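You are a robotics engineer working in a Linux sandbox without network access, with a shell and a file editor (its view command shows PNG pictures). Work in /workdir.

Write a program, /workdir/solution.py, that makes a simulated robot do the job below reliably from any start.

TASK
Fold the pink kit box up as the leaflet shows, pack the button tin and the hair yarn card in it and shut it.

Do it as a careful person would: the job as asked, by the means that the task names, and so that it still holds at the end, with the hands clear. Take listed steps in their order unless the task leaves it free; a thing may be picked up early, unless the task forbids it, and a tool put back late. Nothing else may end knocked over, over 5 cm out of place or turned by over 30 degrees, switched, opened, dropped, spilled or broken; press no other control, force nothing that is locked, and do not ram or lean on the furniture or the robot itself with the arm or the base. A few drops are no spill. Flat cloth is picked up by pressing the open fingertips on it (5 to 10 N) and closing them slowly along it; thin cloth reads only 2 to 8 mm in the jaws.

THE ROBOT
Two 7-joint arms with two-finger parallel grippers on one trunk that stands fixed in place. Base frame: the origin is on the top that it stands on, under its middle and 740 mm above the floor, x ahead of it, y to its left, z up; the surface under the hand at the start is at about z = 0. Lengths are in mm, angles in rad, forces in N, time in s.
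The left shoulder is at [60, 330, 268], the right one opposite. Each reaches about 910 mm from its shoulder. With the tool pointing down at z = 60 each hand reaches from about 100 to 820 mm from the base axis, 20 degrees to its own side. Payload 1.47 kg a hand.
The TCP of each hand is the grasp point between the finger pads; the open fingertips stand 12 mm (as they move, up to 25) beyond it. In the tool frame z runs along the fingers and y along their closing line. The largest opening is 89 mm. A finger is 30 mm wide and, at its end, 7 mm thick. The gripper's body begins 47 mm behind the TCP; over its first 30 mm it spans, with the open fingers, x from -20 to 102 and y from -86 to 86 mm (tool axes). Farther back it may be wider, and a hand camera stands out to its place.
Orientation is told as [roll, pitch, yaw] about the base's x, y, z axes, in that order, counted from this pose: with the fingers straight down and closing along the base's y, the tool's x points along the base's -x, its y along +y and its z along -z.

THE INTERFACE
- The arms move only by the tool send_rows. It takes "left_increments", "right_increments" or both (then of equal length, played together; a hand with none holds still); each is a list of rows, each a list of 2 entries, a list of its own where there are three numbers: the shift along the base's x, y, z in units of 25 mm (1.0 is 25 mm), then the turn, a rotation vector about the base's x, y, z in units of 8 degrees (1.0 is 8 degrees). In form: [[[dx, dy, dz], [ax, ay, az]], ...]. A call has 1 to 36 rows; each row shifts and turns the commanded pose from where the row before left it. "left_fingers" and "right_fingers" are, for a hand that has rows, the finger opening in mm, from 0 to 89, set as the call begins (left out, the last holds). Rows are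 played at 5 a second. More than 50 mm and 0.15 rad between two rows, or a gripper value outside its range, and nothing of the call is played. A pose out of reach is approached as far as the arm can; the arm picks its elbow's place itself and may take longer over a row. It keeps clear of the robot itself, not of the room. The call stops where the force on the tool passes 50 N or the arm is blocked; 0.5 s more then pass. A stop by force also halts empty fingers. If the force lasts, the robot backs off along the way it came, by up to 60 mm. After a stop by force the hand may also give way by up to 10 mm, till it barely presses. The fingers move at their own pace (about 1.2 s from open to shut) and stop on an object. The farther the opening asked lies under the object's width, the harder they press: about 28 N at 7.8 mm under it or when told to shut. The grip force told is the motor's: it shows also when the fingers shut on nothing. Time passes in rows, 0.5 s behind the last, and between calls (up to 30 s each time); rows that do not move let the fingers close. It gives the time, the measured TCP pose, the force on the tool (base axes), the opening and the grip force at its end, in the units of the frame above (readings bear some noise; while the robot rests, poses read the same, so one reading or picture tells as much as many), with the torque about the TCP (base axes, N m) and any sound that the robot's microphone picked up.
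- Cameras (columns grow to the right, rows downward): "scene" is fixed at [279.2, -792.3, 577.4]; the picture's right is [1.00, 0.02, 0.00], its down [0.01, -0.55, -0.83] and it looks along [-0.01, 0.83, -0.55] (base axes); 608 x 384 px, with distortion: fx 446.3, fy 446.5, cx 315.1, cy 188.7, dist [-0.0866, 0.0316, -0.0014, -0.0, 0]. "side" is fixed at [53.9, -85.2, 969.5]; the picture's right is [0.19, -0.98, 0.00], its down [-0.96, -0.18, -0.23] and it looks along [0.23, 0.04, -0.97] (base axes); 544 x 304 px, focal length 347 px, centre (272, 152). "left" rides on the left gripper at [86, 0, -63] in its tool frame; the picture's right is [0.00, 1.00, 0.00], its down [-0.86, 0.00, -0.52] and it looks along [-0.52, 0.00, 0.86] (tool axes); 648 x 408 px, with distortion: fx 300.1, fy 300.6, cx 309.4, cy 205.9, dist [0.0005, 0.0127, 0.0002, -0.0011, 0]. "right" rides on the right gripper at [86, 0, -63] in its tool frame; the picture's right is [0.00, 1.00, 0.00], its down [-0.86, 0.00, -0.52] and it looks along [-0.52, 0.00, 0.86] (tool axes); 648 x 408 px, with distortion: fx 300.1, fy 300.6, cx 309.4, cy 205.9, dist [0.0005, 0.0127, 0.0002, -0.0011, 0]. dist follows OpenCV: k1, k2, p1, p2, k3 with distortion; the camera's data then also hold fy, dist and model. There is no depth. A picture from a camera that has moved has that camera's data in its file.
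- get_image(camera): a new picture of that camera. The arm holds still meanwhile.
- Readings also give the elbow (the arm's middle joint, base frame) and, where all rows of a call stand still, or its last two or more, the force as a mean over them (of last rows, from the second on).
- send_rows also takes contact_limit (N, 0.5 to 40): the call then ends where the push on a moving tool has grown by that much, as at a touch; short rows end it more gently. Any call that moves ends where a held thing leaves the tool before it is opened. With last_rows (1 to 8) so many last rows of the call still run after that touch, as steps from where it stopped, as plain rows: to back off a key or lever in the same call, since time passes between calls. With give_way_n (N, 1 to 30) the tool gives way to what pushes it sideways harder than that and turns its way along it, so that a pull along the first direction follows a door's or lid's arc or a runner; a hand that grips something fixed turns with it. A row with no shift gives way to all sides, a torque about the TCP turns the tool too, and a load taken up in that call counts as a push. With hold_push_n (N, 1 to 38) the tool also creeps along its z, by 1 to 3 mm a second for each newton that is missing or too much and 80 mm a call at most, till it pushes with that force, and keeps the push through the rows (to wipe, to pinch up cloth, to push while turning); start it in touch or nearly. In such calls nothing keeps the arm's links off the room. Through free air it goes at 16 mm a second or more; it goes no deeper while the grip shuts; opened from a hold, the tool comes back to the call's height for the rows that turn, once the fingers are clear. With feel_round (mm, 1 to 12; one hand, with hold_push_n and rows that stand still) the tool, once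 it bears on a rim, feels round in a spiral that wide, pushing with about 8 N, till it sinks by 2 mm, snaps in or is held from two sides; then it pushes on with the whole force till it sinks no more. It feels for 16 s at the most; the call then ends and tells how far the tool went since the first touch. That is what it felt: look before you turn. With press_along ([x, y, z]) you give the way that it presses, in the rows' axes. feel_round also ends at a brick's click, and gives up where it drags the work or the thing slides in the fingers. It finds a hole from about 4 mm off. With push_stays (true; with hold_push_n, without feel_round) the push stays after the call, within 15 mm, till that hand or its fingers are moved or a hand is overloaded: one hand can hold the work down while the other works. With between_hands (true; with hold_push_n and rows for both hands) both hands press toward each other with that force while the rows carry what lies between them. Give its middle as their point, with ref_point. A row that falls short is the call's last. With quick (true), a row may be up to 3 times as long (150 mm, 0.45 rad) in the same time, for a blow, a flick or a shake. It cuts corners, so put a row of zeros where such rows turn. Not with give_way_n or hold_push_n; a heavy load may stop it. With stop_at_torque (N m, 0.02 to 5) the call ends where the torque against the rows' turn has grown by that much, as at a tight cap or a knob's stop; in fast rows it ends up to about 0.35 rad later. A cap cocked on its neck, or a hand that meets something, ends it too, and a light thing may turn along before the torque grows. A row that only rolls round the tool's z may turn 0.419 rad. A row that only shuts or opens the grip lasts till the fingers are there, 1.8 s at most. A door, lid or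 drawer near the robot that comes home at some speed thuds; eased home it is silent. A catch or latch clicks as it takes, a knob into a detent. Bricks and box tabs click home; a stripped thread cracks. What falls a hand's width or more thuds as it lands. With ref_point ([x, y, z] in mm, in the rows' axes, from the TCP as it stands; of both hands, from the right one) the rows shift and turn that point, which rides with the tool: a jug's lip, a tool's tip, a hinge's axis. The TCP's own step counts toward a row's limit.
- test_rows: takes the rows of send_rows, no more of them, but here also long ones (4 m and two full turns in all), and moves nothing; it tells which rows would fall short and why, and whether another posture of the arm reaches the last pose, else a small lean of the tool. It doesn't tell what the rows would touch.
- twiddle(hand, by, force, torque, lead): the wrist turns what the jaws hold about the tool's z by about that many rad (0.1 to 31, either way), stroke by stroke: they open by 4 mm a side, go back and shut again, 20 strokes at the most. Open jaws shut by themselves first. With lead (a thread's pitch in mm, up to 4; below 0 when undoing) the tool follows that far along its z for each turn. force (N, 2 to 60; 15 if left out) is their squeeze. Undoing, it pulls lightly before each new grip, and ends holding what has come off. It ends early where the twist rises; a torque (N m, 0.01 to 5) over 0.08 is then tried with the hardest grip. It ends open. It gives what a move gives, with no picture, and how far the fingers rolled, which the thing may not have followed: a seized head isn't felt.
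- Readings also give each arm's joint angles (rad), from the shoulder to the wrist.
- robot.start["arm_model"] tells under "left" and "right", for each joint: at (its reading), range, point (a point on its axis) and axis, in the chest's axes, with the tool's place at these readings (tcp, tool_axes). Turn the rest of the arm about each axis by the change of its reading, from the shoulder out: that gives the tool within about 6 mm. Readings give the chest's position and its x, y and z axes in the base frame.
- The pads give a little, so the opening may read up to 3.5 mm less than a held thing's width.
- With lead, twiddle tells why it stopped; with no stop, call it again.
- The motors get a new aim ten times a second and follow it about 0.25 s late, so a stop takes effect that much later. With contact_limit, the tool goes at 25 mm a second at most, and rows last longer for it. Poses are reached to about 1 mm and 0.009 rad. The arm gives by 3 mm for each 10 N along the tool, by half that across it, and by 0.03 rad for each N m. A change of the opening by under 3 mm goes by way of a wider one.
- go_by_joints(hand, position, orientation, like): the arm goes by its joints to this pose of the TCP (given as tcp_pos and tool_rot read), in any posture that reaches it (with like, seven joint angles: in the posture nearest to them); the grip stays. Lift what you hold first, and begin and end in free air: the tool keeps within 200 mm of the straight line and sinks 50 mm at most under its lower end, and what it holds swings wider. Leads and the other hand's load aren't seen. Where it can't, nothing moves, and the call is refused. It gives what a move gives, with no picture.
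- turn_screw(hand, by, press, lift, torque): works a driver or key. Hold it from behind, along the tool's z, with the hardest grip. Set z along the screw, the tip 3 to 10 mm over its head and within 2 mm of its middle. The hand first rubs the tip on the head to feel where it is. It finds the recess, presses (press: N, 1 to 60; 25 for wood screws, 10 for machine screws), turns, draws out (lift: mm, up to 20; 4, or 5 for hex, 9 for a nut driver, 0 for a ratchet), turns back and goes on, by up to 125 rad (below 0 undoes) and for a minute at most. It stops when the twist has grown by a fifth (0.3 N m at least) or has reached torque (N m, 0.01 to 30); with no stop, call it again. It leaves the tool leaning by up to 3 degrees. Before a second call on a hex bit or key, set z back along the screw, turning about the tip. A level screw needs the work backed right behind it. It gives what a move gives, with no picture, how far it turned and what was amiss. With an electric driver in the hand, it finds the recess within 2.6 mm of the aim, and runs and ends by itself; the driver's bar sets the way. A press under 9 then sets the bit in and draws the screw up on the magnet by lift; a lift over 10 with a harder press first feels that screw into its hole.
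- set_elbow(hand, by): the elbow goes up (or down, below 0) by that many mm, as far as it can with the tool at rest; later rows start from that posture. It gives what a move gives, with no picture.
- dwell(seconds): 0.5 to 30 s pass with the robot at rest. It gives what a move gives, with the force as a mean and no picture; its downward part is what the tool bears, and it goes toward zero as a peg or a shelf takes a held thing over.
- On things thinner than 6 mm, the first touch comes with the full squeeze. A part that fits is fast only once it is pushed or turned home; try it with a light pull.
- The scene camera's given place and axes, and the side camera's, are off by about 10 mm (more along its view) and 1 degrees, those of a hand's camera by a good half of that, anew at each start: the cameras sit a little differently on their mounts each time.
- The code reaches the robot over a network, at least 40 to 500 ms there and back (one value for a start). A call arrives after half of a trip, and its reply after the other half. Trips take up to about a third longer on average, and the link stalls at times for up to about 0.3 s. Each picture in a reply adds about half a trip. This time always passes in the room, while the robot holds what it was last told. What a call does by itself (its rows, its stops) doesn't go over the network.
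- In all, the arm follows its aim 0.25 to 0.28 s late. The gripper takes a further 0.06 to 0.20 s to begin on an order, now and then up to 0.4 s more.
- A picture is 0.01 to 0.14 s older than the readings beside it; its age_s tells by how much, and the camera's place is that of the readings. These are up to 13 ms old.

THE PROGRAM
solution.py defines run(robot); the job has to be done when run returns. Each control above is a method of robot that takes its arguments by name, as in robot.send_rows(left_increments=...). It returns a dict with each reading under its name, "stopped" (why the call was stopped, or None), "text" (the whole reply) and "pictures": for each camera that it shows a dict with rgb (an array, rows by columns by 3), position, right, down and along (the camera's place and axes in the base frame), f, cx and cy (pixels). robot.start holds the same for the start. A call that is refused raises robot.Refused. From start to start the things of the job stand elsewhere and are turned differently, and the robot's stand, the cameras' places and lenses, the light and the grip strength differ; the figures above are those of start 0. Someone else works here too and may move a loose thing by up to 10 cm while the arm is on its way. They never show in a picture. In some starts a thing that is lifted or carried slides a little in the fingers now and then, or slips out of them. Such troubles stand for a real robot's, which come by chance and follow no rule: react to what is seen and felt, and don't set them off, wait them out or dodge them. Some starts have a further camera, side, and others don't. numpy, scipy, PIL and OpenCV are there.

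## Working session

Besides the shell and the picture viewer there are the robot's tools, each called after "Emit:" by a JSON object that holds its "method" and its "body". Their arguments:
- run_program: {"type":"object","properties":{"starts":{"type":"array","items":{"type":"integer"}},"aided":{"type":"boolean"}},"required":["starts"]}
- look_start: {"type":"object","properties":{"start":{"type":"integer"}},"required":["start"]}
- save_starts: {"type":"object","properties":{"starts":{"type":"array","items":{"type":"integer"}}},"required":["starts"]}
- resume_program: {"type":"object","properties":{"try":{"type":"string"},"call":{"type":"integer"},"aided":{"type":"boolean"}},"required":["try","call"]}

Start 0 reads:
time: 0.0
left_tcp_pos: [442.6, 135.1, 237.8]
left_tool_rot: [0.0, 0.0, 0.0]
left_wrist_force: [-0.5, 0.9, -0.5]
left_moment: [-0.02, 0.01, -0.02]
left_grip_width: 88.6
left_finger_force: 0.0
left_joint angles: [0.799, -0.147, -0.312, 2.164, -0.051, 1.117, -2.63]
left_elbow: [77.9, 338.4, 566.1]
right_tcp_pos: [435.4, -156.8, 261.9]
right_tool_rot: [0.0, 0.0, 0.0]
right_wrist_force: [-0.4, 0.2, -0.4]
right_moment: [0.01, 0.0, -0.04]
right_grip_width: 88.7
right_finger_force: 0.1
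right_joint angles: [1.164, -0.269, -0.663, 2.161, -0.176, 1.201, -2.56]
right_elbow: [73.4, -377.6, 562.7]
chest position: [0.1, 0.0, 268.2]
chest axes: [[1.0, -0.0002, 0.0], [0.0002, 1.0, 0.0], [0.0, 0.0, 1.0]]
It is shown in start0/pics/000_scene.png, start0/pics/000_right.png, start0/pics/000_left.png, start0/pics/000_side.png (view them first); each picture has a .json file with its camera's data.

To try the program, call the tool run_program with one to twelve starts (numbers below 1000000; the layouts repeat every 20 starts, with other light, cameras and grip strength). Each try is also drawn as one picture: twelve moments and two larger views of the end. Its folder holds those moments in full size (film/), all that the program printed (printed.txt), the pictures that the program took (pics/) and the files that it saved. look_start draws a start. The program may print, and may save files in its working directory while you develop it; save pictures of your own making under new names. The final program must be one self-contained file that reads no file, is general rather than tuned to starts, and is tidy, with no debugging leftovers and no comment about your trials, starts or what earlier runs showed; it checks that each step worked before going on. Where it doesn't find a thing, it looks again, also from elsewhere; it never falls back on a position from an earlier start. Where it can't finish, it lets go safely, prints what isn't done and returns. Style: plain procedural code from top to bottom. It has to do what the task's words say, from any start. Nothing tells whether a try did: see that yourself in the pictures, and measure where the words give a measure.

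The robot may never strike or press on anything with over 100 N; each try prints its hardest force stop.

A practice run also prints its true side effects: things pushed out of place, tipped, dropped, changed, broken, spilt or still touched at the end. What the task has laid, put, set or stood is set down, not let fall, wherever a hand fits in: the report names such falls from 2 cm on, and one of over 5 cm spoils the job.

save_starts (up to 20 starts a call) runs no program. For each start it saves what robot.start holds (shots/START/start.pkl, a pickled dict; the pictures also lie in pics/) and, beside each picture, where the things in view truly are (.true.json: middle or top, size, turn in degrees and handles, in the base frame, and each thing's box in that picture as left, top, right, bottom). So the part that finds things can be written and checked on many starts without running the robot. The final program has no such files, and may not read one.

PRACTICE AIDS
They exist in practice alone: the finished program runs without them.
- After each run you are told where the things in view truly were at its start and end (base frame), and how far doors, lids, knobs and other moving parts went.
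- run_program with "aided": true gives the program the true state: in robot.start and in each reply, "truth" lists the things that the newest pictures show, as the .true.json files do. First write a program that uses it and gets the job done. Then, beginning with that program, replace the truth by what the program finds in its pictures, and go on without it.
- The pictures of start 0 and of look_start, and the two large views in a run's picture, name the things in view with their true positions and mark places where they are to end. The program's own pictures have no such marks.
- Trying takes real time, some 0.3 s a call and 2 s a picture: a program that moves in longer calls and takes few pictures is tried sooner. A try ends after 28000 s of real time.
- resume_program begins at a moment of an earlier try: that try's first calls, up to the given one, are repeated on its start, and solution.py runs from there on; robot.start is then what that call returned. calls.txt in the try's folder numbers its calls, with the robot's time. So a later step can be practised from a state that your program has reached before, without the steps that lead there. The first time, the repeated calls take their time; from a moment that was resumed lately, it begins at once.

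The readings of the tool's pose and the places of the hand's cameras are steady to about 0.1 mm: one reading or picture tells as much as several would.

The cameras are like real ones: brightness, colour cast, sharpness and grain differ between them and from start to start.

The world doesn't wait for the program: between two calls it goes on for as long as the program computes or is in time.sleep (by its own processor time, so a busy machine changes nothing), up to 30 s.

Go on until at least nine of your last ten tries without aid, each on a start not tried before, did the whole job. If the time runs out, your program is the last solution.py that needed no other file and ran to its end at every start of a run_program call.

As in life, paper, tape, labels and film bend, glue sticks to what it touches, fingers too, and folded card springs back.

```bash
cd /workdir; ls -laR . | head -50; cat start0/pics/*.json; nproc; free -g; python3 -c "import cv2, scipy, numpy; print(cv2.__version__, scipy.__version__, numpy.__version__)"
```

```text
.:
total 16
drwxr-xr-x  4 agent agent 4096 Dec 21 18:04 .
drwxr-xr-x 22 root  root  4096 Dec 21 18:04 ..
drwxr-xr-x  2 agent agent 4096 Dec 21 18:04 pics
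drwxr-xr-x  3 agent agent 4096 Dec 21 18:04 start0

./pics:
total 8
drwxr-xr-x 2 agent agent 4096 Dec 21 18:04 .
drwxr-xr-x 4 agent agent 4096 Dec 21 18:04 ..

./start0:
total 12
drwxr-xr-x 3 agent agent 4096 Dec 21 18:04 .
drwxr-xr-x 4 agent agent 4096 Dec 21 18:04 ..
drwxr-xr-x 2 agent agent 4096 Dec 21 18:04 pics

./start0/pics:
total 1204
drwxr-xr-x 2 agent agent   4096 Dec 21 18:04 .
drwxr-xr-x 3 agent agent   4096 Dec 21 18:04 ..
-rw-r--r-- 1 agent agent    267 Jan  1  1970 000_left.json
-rw-r--r-- 1 agent agent 316341 Jan  1  1970 000_left.png
-rw-r--r-- 1 agent agent    271 Jan  1  1970 000_right.json
-rw-r--r-- 1 agent agent 308396 Jan  1  1970 000_right.png
-rw-r--r-- 1 agent agent    272 Jan  1  1970 000_scene.json
-rw-r--r-- 1 agent agent 324550 Jan  1  1970 000_scene.png
-rw-r--r-- 1 agent agent    193 Jan  1  1970 000_side.json
-rw-r--r-- 1 agent agent 249263 Jan  1  1970 000_side.png
{"position": [356.4, 134.6, 299.9], "right": [0.0003, 1.0, 0.0006], "down": [0.8561, -0.0006, 0.517], "along": [0.517, 0.0003, -0.8561], "f": 300.1, "cx": 309.4, "cy": 205.9, "fy": 300.6, "dist": [0.0005, 0.0127, 0.0002, -0.0011, 0], "model": "radial", "age_s": 0.03}{"position": [350.0, -156.4, 325.2], "right": [0.0004, 1.0, 0.0006], "down": [0.8561, -0.0007, 0.5168], "along": [0.5168, 0.0003, -0.8561], "f": 300.1, "cx": 309.4, "cy": 205.9, "fy": 300.6, "dist": [0.0005, 0.0127, 0.0002, -0.0011, 0], "model": "radial", "age_s": 0.029}{"position": [279.2, -792.3, 577.4], "right": [0.9999, 0.0152, 0.0], "down": [0.0084, -0.5535, -0.8328], "along": [-0.0127, 0.8327, -0.5536], "f": 446.3, "cx": 315.1, "cy": 188.7, "fy": 446.5, "dist": [-0.0866, 0.0316, -0.0014, -0.0, 0], "model": "radial", "age_s": 0.041}{"position": [53.9, -85.2, 969.5], "right": [0.1863, -0.9825, 0.0], "down": [-0.9552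, -0.1812, -0.234], "along": [0.2299, 0.0436, -0.9722], "f": 346.6, "cx": 272.0, "cy": 152.0, "age_s": 0.046}2
               total        used        free      shared  buff/cache   available
Mem:               3           0           3           0           0           3
Swap:              0           0           0
4.12.0 1.16.1 2.3.5
```

View /workdir/start0/pics/000_scene.png

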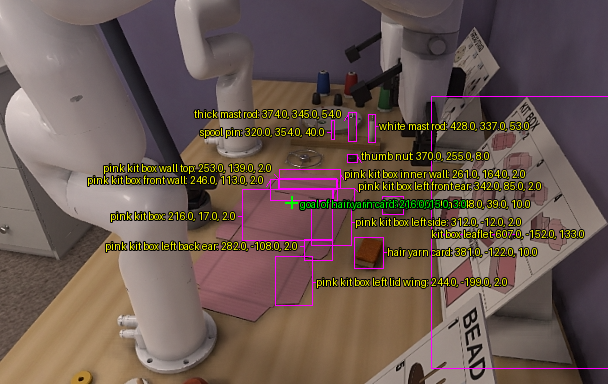

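View /workdir/start0/pics/000_right.png

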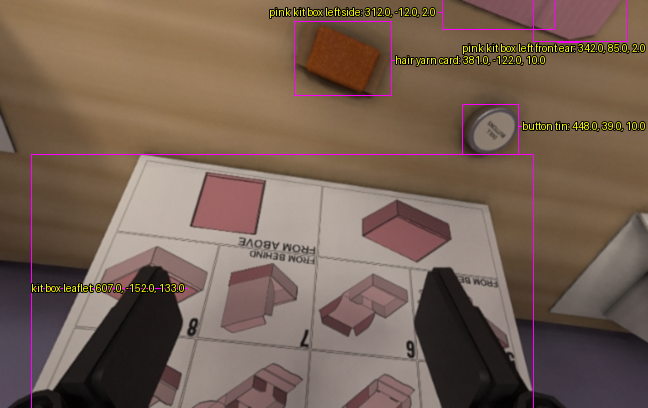

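View /workdir/start0/pics/000_left.png

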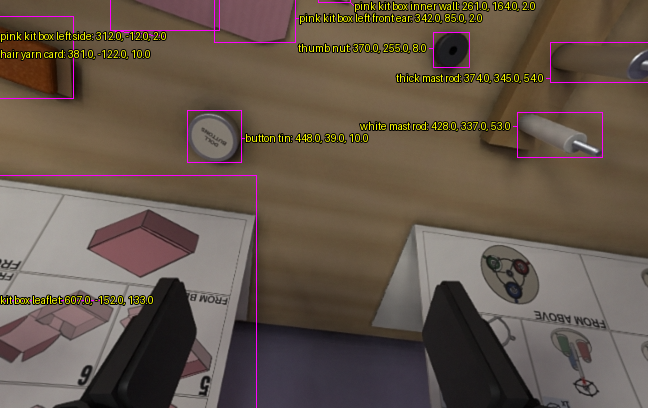

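View /workdir/start0/pics/000_side.png

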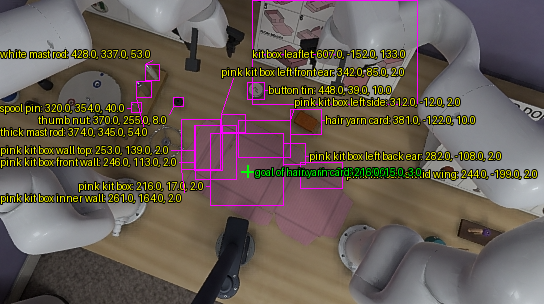

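Emit:
{"method": "save_starts", "body": {"starts": [0,1,2,3,4,5,6,7,8,9,10,11,12,13,14,15,16,17,18,19]}}

```text
shots/0: start.pkl, pics/000_scene.true.json, pics/000_right.true.json, pics/000_left.true.json, pics/000_side.true.json
shots/1: start.pkl, pics/000_scene.true.json, pics/000_right.true.json, pics/000_left.true.json, pics/000_side.true.json
shots/2: start.pkl, pics/000_scene.true.json, pics/000_right.true.json, pics/000_left.true.json, pics/000_side.true.json
shots/3: start.pkl, pics/000_scene.true.json, pics/000_right.true.json, pics/000_left.true.json, pics/000_side.true.json
shots/4: start.pkl, pics/000_scene.true.json, pics/000_right.true.json, pics/000_left.true.json, pics/000_side.true.json
shots/5: start.pkl, pics/000_scene.true.json, pics/000_right.true.json, pics/000_left.true.json, pics/000_side.true.json
shots/6: start.pkl, pics/000_scene.true.json, pics/000_right.true.json, pics/000_left.true.json, pics/000_side.true.json
shots/7: start.pkl, pics/000_scene.true.json, pics/000_right.true.json, pics/000_left.true.json, pics/000_side.true.json
shots/8: start.pkl, pics/000_scene.true.json, pics/000_right.true.json, pics/000_left.true.json, pics/000_side.true.json
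shots/9: start.pkl, pics/000_scene.true.json, pics/000_right.true.json, pics/000_left.true.json, pics/000_side.true.json
shots/10: start.pkl, pics/000_scene.true.json, pics/000_right.true.json, pics/000_left.true.json, pics/000_side.true.json
shots/11: start.pkl, pics/000_scene.true.json, pics/000_right.true.json, pics/000_left.true.json, pics/000_side.true.json
shots/12: start.pkl, pics/000_scene.true.json, pics/000_right.true.json, pics/000_left.true.json, pics/000_side.true.json
shots/13: start.pkl, pics/000_scene.true.json, pics/000_right.true.json, pics/000_left.true.json, pics/000_side.true.json
shots/14: start.pkl, pics/000_scene.true.json, pics/000_right.true.json, pics/000_left.true.json, pics/000_side.true.json
shots/15: start.pkl, pics/000_scene.true.json, pics/000_right.true.json, pics/000_left.true.json, pics/000_side.true.json
shots/16: start.pkl, pics/000_scene.true.json, pics/000_right.true.json, pics/000_left.true.json, pics/000_side.true.json
shots/17: start.pkl, pics/000_scene.true.json, pics/000_right.true.json, pics/000_left.true.json, pics/000_side.true.json
shots/18: start.pkl, pics/000_scene.true.json, pics/000_right.true.json, pics/000_left.true.json, pics/000_side.true.json
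shots/19: start.pkl, pics/000_scene.true.json, pics/000_right.true.json, pics/000_left.true.json, pics/000_side.true.json
```

```bash
cd /workdir; ls shots/0 shots/0/pics; cat shots/0/pics/000_side.true.json; echo; python3 -c "
import pickle
d=pickle.load(open('shots/0/start.pkl','rb'))
for k,v in d.items():
    if k=='pictures':
        for c,p in v.items(): print(c,{a:(b if a!='rgb' else b.shape) for a,b in p.items()})
    else: print(k,':',v)
"
```

```text
shots/0:
pics
start.pkl

shots/0/pics:
000_left.json
000_left.png
000_left.true.json
000_right.json
000_right.png
000_right.true.json
000_scene.json
000_scene.png
000_scene.true.json
000_side.json
000_side.png
000_side.true.json
{"time_s": 0.0, "things": [{"name": "pink kit box", "centre": [216.0, 17.0, 2.0], "size": [153.0, 153.0, 3.0], "yaw": 163.0, "tilt": 0, "foot_top_z": [0.0, 3.0], "box": [210, 133, 283, 205]}, {"name": "button tin", "centre": [448.0, 39.0, 10.0], "size": [49.0, 49.0, 19.0], "yaw": -126.0, "tilt": 0, "foot_top_z": [0.0, 19.0], "box": [247, 82, 264, 99]}, {"name": "pink kit box inside", "top": [216.0, 15.0, 3.0], "size": [126.0, 116.0], "yaw": 163.0}, {"name": "hair yarn card", "centre": [381.0, -122.0, 10.0], "size": [85.0, 40.0, 19.0], "yaw": -110.0, "tilt": 0, "foot_top_z": [0.0, 19.0], "box": [290, 109, 321, 134]}, {"name": "kit box leaflet", "centre": [607.0, -152.0, 133.0], "size": [420.0, 193.0, 265.0], "yaw": -99.0, "tilt": 0, "foot_top_z": [0.0, 265.0], "box": [252, 0, 417, 104]}, {"name": "pink kit box left front ear", "centre": [342.0, 85.0, 2.0], "handles": [[339.0, 110.0, 2.0]], "moves": "turns", "axis": [0.96, -0.29, 0.0], "pivot": [334.0, 57.0, 2.0], "now": -0.0, "shut_open": [90.0, 0.0], "box": [221, 114, 245, 132]}, {"name": "thumb nut", "centre": [370.0, 255.0, 8.0], "size":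 [27.0, 27.0, 16.0], "yaw": -99.0, "tilt": 0, "foot_top_z": [0.0, 16.0], "box": [173, 97, 183, 106]}, {"name": "white mast rod", "centre": [428.0, 337.0, 53.0], "size": [17.0, 17.0, 96.0], "yaw": -99.0, "tilt": 0, "foot_top_z": [5.0, 101.0], "box": [145, 64, 159, 80]}, {"name": "thick mast rod", "centre": [374.0, 345.0, 54.0], "size": [19.0, 19.0, 97.0], "yaw": -99.0, "tilt": 0, "foot_top_z": [5.0, 102.0], "box": [136, 81, 151, 97]}, {"name": "pink kit box inner wall", "centre": [261.0, 164.0, 2.0], "handles": [[266.0, 178.0, 2.0]], "moves": "turns", "axis": [0.96, -0.29, 0.0], "pivot": [254.0, 142.0, 2.0], "now": 0.0, "shut_open": [90.0, 0.0], "box": [181, 119, 220, 169]}, {"name": "pink kit box wall top", "centre": [253.0, 139.0, 2.0], "moves": "turns", "axis": [0.96, -0.29, 0.0], "pivot": [252.0, 135.0, 2.0], "now": -0.0, "shut_open": [90.0, 0.0], "box": [194, 125, 222, 170]}, {"name": "pink kit box left back ear", "centre": [282.0, -108.0, 2.0], "handles": [[267.0, -124.0, 2.0]], "moves": "turns", "axis": [-0.96, 0.29, 0.0], "pivot": [291.0, -83.0, 2.0], "now": 0.0, "shut_open": [90.0, 0.0], "box": [283, 143, 305, 164]}, {"name": "pink kit box left side", "centre": [312.0, -12.0, 2.0], "moves": "turns", "axis": [-0.29, -0.96, 0.0], "pivot": [289.0, -6.0, 2.0], "now": -0.0, "shut_open": [90.0, 0.0], "box": [238, 120, 290, 157]}, {"name": "pink kit box front wall", "centre": [246.0, 113.0, 2.0], "moves": "turns", "axis": [0.96, -0.29, 0.0], "pivot": [239.0, 90.0, 2.0], "now": -0.0, "shut_open": [90.0, 0.0], "box": [195, 125, 236, 179]}, {"name": "spool pin", "centre": [320.0, 354.0, 40.0], "size": [8.0, 8.0, 70.0], "yaw": -99.0, "tilt": 0, "foot_top_z": [5.0, 75.0], "box": [131, 102, 141, 112]}, {"name": "pink kit box left lid wing", "centre": [244.0, -199.0, 2.0], "handles":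 [[253.0, -213.0, 2.0]], "moves": "turns", "axis": [-0.29, -0.96, 0.0], "pivot": [227.0, -191.0, 2.0], "now": 0.0, "shut_open": [90.0, 0.0], "box": [300, 162, 342, 188]}]}
stopped : None
text : time: 0.0
left_tcp_pos: [442.6, 135.1, 237.8]
left_tool_rot: [0.0, 0.0, 0.0]
left_wrist_force: [-0.5, 0.9, -0.5]
left_moment: [-0.02, 0.01, -0.02]
left_grip_width: 88.6
left_finger_force: 0.0
left_joint angles: [0.799, -0.147, -0.312, 2.164, -0.051, 1.117, -2.63]
left_elbow: [77.9, 338.4, 566.1]
right_tcp_pos: [435.4, -156.8, 261.9]
right_tool_rot: [0.0, 0.0, 0.0]
right_wrist_force: [-0.4, 0.2, -0.4]
right_moment: [0.01, 0.0, -0.04]
right_grip_width: 88.7
right_finger_force: 0.1
right_joint angles: [1.164, -0.269, -0.663, 2.161, -0.176, 1.201, -2.56]
right_elbow: [73.4, -377.6, 562.7]
chest position: [0.1, 0.0, 268.2]
chest axes: [[1.0, -0.0002, 0.0], [0.0002, 1.0, 0.0], [0.0, 0.0, 1.0]]
time : 0.0
left_tcp_pos : [442.6, 135.1, 237.8]
left_tool_rot : [0.0, 0.0, 0.0]
left_wrist_force : [-0.5, 0.9, -0.5]
left_moment : [-0.02, 0.01, -0.02]
left_grip_width : 88.6
left_finger_force : 0.0
left_joint angles : [0.799, -0.147, -0.312, 2.164, -0.051, 1.117, -2.63]
left_elbow : [77.9, 338.4, 566.1]
right_tcp_pos : [435.4, -156.8, 261.9]
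right_tool_rot : [0.0, 0.0, 0.0]
right_wrist_force : [-0.4, 0.2, -0.4]
right_moment : [0.01, 0.0, -0.04]
right_grip_width : 88.7
right_finger_force : 0.1
right_joint angles : [1.164, -0.269, -0.663, 2.161, -0.176, 1.201, -2.56]
right_elbow : [73.4, -377.6, 562.7]
chest position : [0.1, 0.0, 268.2]
chest axes : [[1.0, -0.0002, 0.0], [0.0002, 1.0, 0.0], [0.0, 0.0, 1.0]]
scene {'position': array([ 279.2, -792.3,  577.4]), 'right': array([0.9999, 0.0152, 0.    ]), 'down': array([ 0.0084, -0.5535, -0.8328]), 'along': array([-0.0127,  0.8327, -0.5536]), 'f': 446.3, 'cx': 315.1, 'cy': 188.7, 'fy': 446.5, 'dist': array([-0.0866,  0.0316, -0.0014, -0.    ,  0.    ]), 'model': 'radial', 'age_s': 0.041, 'rgb': (384, 608, 3)}
right {'position': array([ 350. , -156.4,  325.2]), 'right': array([4.e-04, 1.e+00, 6.e-04]), 'down': array([ 8.561e-01, -7.000e-04,  5.168e-01]), 'along': array([ 5.168e-01,  3.000e-04, -8.561e-01]), 'f': 300.1, 'cx': 309.4, 'cy': 205.9, 'fy': 300.6, 'dist': array([ 0.0005,  0.0127,  0.0002, -0.0011,  0.    ]), 'model': 'radial', 'age_s': 0.029, 'rgb': (408, 648, 3)}
left {'position': array([356.4, 134.6, 299.9]), 'right': array([3.e-04, 1.e+00, 6.e-04]), 'down': array([ 8.561e-01, -6.000e-04,  5.170e-01]), 'along': array([ 5.170e-01,  3.000e-04, -8.561e-01]), 'f': 300.1, 'cx': 309.4, 'cy': 205.9, 'fy': 300.6, 'dist': array([ 0.0005,  0.0127,  0.0002, -0.0011,  0.    ]), 'model': 'radial', 'age_s': 0.03, 'rgb': (408, 648, 3)}
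side {'position': array([ 53.9, -85.2, 969.5]), 'right': array([ 0.1863, -0.9825,  0.    ]), 'down': array([-0.9552, -0.1812, -0.234 ]), 'along': array([ 0.2299,  0.0436, -0.9722]), 'f': 346.6, 'cx': 272.0, 'cy': 152.0, 'age_s': 0.046, 'rgb': (304, 544, 3)}
arm_model : {'left': {'at': [0.79901, -0.14608, -0.31276, 2.16456, -0.04992, 1.11684, -2.63056], 'range': [[-3.05433, 3.05433], [-2.02458, 2.05949], [-3.05433, 3.05433], [-0.05236, 3.15905], [-3.05433, 3.05433], [-1.65806, 3.10669], [-3.05433, 3.05433]], 'point': [[60.0, 330.0, 0.0], [60.0, 330.0, 0.0], [30.2, 360.6, 289.9], [76.3, 336.4, 297.2], [376.2, 172.6, 216.5], [376.2, 172.6, 216.5], [442.5, 135.4, 119.5]], 'axis': [[0.0, 0.0, -1.0], [0.7166, 0.6975, 0.0], [0.1016, -0.1044, -0.9893], [0.4696, 0.8818, -0.0448], [-0.7838, 0.4397, 0.4387], [0.4892, 0.8721, 0.0], [0.0001, -0.0001, 1.0]], 'slides': [False, False, False, False, False, False, False], 'tcp': [442.5, 135.4, -30.3], 'tool_axes': [[-1.0, 0.0002, 0.0001], [0.0002, 1.0, 0.0001], [-0.0001, 0.0001, -1.0]]}, 'right': {'at': [1.16361, -0.26878, -0.66392, 2.16002, -0.17645, 1.20061, -2.5597], 'range': [[-3.05433, 3.05433], [-2.02458, 2.05949], [-3.05433, 3.05433], [-0.05236, 3.15905], [-3.05433, 3.05433], [-1.65806, 3.10669], [-3.05433, 3.05433]], 'point': [[60.0, -330.0, 0.0], [60.0, -330.0, 0.0], [29.2, -401.5, 282.5], [74.7, -377.7, 293.5], [372.0, -198.4, 240.7], [372.0, -198.4, 240.7], [435.5, -156.6, 143.7]], 'axis': [[0.0, 0.0, 1.0], [-0.9182, 0.396, 0.0], [-0.1052, -0.2439, 0.9641], [-0.4879, 0.8574, 0.1637], [0.7789, 0.5123, -0.3618], [-0.5495, 0.8355, 0.0], [-0.0001, 0.0, -1.0]], 'slides': [False, False, False, False, False, False, False], 'tcp': [435.4, -156.6, -6.1], 'tool_axes': [[-1.0, 0.0001, 0.0001], [0.0001, 1.0, 0.0], [-0.0001, 0.0, -1.0]]}}
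```

```bash
cd /workdir; mkdir -p v; cat > montage.py <<'E'
import sys,cv2,numpy as np
def mont(files,out,cols=2,scale=1.0,labels=None):
    ims=[cv2.imread(f) if isinstance(f,str) else f for f in files]
    ims=[cv2.resize(i,None,fx=scale,fy=scale,interpolation=cv2.INTER_CUBIC) for i in ims]
    H=max(i.shape[0] for i in ims);W=max(i.shape[1] for i in ims)
    rows=(len(ims)+cols-1)//cols
    M=np.zeros((rows*H,cols*W,3),np.uint8)
    for k,i in enumerate(ims):
        r,c=divmod(k,cols);M[r*H:r*H+i.shape[0],c*W:c*W+i.shape[1]]=i
        l=labels[k] if labels else (files[k][-28:] if isinstance(files[k],str) else str(k))
        cv2.putText(M,l,(c*W+3,r*H+14),0,0.45,(0,255,255),1)
    cv2.imwrite(out,M)
if __name__=='__main__':
    mont(sys.argv[4:],sys.argv[1],int(sys.argv[2]),float(sys.argv[3]))
E
python3 montage.py v/a.png 1 2.2 shots/0/pics/000_scene.png shots/0/pics/000_side.png
python3 montage.py v/b.png 4 0.8 $(for i in $(seq 0 19); do echo shots/$i/pics/000_side.png; done)
python3 - <<'E'
import json,pickle,glob
for s in range(20):
    T={}
    for f in glob.glob(f'shots/{s}/pics/*.true.json'):
        for t in json.load(open(f))['things']: T[t['name']]=t
    d=pickle.load(open(f'shots/{s}/start.pkl','rb'))
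    o=f'{s} '
    for n in ['pink kit box','button tin','hair yarn card','kit box leaflet']:
        t=T.get(n)
        if t: o+=f"| {t['centre']} {t['yaw']} {t['size']}"
    print(o, T.get('pink kit box inside',{}).get('size'), d['arm_model']['left']['point'][0], d['chest position'])
    if s<3: print([n for n in T])
E
```

```text
0 | [216.0, 17.0, 2.0] 163.0 [153.0, 153.0, 3.0]| [448.0, 39.0, 10.0] -126.0 [49.0, 49.0, 19.0]| [381.0, -122.0, 10.0] -110.0 [85.0, 40.0, 19.0]| [607.0, -152.0, 133.0] -99.0 [420.0, 193.0, 265.0] [126.0, 116.0] [60.0, 330.0, 0.0] [0.1, 0.0, 268.2]
['pink kit box', 'button tin', 'pink kit box inside', 'hair yarn card', 'kit box leaflet', 'pink kit box left front ear', 'thumb nut', 'white mast rod', 'thick mast rod', 'pink kit box inner wall', 'pink kit box wall top', 'pink kit box left back ear', 'pink kit box left side', 'pink kit box front wall', 'spool pin', 'pink kit box left lid wing']
1 | [259.0, -133.0, 2.0] -178.0 [153.0, 153.0, 3.0]| [468.0, -77.0, 10.0] -124.0 [49.0, 49.0, 19.0]| [438.0, -265.0, 10.0] -79.0 [85.0, 40.0, 19.0]| [643.0, -252.0, 133.0] -98.0 [420.0, 193.0, 265.0] [126.0, 116.0] [60.0, 330.0, 0.0] [0.2, 0.1, 267.9]
['pink kit box', 'button tin', 'pink kit box inside', 'hair yarn card', 'pink kit box lid flap', 'pink kit box left lid wing', 'white mast rod', 'pink kit box lid', 'thumb nut', 'pink kit box left front ear', 'bead doll leaflet', 'thick mast rod', 'kit box leaflet', 'doll wig', 'pink kit box left side', 'pink kit box left back ear']
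2 | [285.0, -44.0, 2.0] -166.0 [153.0, 153.0, 3.0]| [530.0, 62.0, 10.0] 52.0 [49.0, 49.0, 19.0]| [492.0, -146.0, 10.0] -65.0 [85.0, 40.0, 19.0] [126.0, 116.0] [60.0, 330.0, 0.0] [-0.3, 0.0, 267.9]
['pink kit box', 'button tin', 'pink kit box inside', 'hair yarn card', 'pink kit box left front ear', 'pink kit box left lid wing', 'pink kit box lid', 'pink kit box wall top', 'pink kit box inner wall', 'pink kit box lid flap', 'pink kit box front wall', 'pink kit box left side', 'thumb nut', 'thread guide ring', 'pink kit box back wall', 'thick mast rod']
3 | [173.0, -74.0, 2.0] 148.0 [153.0, 153.0, 3.0]| [429.0, 6.0, 10.0] -98.0 [49.0, 49.0, 19.0]| [323.0, -167.0, 10.0] -125.0 [85.0, 40.0, 19.0]| [572.0, -188.0, 133.0] -99.0 [420.0, 193.0, 265.0] [126.0, 116.0] [60.0, 330.0, 0.0] [0.0, 0.1, 268.0]
4 | [281.0, -170.0, 2.0] 146.0 [153.0, 153.0, 3.0]| [481.0, -16.0, 10.0] -95.0 [49.0, 49.0, 19.0]| [463.0, -220.0, 10.0] -112.0 [85.0, 40.0, 19.0] [126.0, 116.0] [60.0, 330.0, 0.0] [0.0, 0.1, 268.0]
5 | [208.0, -78.0, 2.0] -166.0 [153.0, 153.0, 3.0]| [364.0, 157.0, 10.0] 30.0 [49.0, 49.0, 19.0]| [446.0, -17.0, 10.0] -112.0 [85.0, 40.0, 19.0]| [607.0, -152.0, 133.0] -99.0 [420.0, 193.0, 265.0] [126.0, 116.0] [60.0, 330.0, 0.0] [-0.0, -0.1, 268.0]
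6 | [256.0, 39.0, 2.0] 137.0 [153.0, 153.0, 3.0]| [434.0, 7.0, 10.0] -99.0 [49.0, 49.0, 19.0]| [344.0, -187.0, 10.0] -75.0 [85.0, 40.0, 19.0]| [607.0, -152.0, 133.0] -99.0 [420.0, 193.0, 265.0] [126.0, 116.0] [60.0, 330.0, 0.0] [0.0, 0.0, 267.9]
7 | [283.0, -113.0, 2.0] 166.0 [153.0, 153.0, 3.0]| [521.0, 6.0, 10.0] 100.0 [49.0, 49.0, 19.0]| [473.0, -210.0, 10.0] -64.0 [85.0, 40.0, 19.0]| [678.0, -223.0, 133.0] -99.0 [420.0, 193.0, 265.0] [126.0, 116.0] [60.0, 330.0, 0.0] [0.0, 0.0, 267.8]
8 | [289.0, 3.0, 2.0] -177.0 [153.0, 153.0, 3.0]| [488.0, 99.0, 10.0] 29.0 [49.0, 49.0, 19.0]| [484.0, -70.0, 10.0] -103.0 [85.0, 40.0, 19.0]| [678.0, -152.0, 133.0] -99.0 [420.0, 193.0, 265.0] [126.0, 116.0] [60.0, 330.0, 0.0] [0.1, -0.1, 268.1]
9 | [330.0, 5.0, 2.0] 153.0 [153.0, 153.0, 3.0]| [525.0, 47.0, 10.0] 41.0 [49.0, 49.0, 19.0]| [482.0, -102.0, 10.0] -108.0 [85.0, 40.0, 19.0]| [678.0, -152.0, 133.0] -99.0 [420.0, 193.0, 265.0] [126.0, 116.0] [60.0, 330.0, 0.0] [0.0, -0.2, 268.1]
10 | [185.0, -101.0, 2.0] -170.0 [153.0, 153.0, 3.0]| [390.0, 6.0, 10.0] -73.0 [49.0, 49.0, 19.0]| [396.0, -154.0, 10.0] -131.0 [85.0, 40.0, 19.0]| [572.0, -188.0, 133.0] -99.0 [420.0, 193.0, 265.0] [126.0, 116.0] [60.0, 330.0, 0.0] [0.1, -0.2, 267.8]
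11 | [302.0, -4.0, 2.0] 143.0 [153.0, 153.0, 3.0]| [469.0, -29.0, 10.0] -99.0 [49.0, 49.0, 19.0]| [441.0, -148.0, 10.0] -84.0 [85.0, 40.0, 19.0]| [643.0, -188.0, 133.0] -99.0 [420.0, 193.0, 265.0] [126.0, 116.0] [60.0, 330.0, 0.0] [-0.0, 0.1, 268.1]
12 | [302.0, -106.0, 2.0] 164.0 [153.0, 153.0, 3.0]| [517.0, 5.0, 10.0] 136.0 [49.0, 49.0, 19.0]| [491.0, -230.0, 10.0] -124.0 [85.0, 40.0, 19.0] [126.0, 116.0] [60.0, 330.0, 0.0] [0.2, -0.1, 268.1]
13 | [246.0, -44.0, 2.0] 148.0 [153.0, 153.0, 3.0]| [458.0, 49.0, 10.0] 34.0 [49.0, 49.0, 19.0]| [408.0, -122.0, 10.0] -101.0 [85.0, 40.0, 19.0]| [607.0, -152.0, 133.0] -99.0 [420.0, 193.0, 265.0] [126.0, 116.0] [60.0, 330.0, 0.0] [-0.0, 0.0, 268.0]
14 | [292.0, -157.0, 2.0] 146.0 [153.0, 153.0, 3.0]| [453.0, 79.0, 10.0] 11.0 [49.0, 49.0, 19.0]| [538.0, -70.0, 10.0] -67.0 [85.0, 40.0, 19.0]| [678.0, -223.0, 133.0] -99.0 [420.0, 193.0, 265.0] [126.0, 116.0] [60.0, 330.0, 0.0] [0.0, -0.0, 268.0]
15 | [302.0, -9.0, 2.0] 149.0 [153.0, 153.0, 3.0]| [506.0, 140.0, 10.0] -28.0 [49.0, 49.0, 19.0]| [508.0, -44.0, 10.0] -85.0 [85.0, 40.0, 19.0]| [678.0, -152.0, 133.0] -99.0 [420.0, 193.0, 265.0] [126.0, 116.0] [60.0, 330.0, 0.0] [-0.0, -0.2, 268.1]
16 | [233.0, -67.0, 2.0] 155.0 [153.0, 153.0, 3.0]| [364.0, 148.0, 10.0] 110.0 [49.0, 49.0, 19.0]| [438.0, -121.0, 10.0] -79.0 [85.0, 40.0, 19.0]| [607.0, -152.0, 133.0] -99.0 [420.0, 193.0, 265.0] [126.0, 116.0] [60.0, 330.0, 0.0] [0.0, 0.1, 268.1]
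17 | [224.0, -74.0, 2.0] 173.0 [153.0, 153.0, 3.0]| [396.0, 79.0, 10.0] 34.0 [49.0, 49.0, 19.0]| [405.0, -143.0, 10.0] -67.0 [85.0, 40.0, 19.0]| [572.0, -188.0, 133.0] -99.0 [420.0, 193.0, 265.0] [126.0, 116.0] [60.0, 330.0, 0.0] [0.1, 0.0, 268.2]
18 | [198.0, -48.0, 2.0] -170.0 [153.0, 153.0, 3.0]| [446.0, 59.0, 10.0] -86.0 [49.0, 49.0, 19.0]| [427.0, -160.0, 10.0] -66.0 [85.0, 40.0, 19.0]| [607.0, -152.0, 133.0] -99.0 [420.0, 193.0, 265.0] [126.0, 116.0] [60.0, 330.0, 0.0] [-0.1, -0.1, 267.9]
19 | [245.0, -42.0, 2.0] -165.0 [153.0, 153.0, 3.0]| [398.0, 97.0, 10.0] 24.0 [49.0, 49.0, 19.0]| [428.0, -116.0, 10.0] -99.0 [85.0, 40.0, 19.0]| [607.0, -152.0, 133.0] -99.0 [420.0, 193.0, 265.0] [126.0, 116.0] [60.0, 330.0, 0.0] [-0.1, 0.1, 268.0]
```

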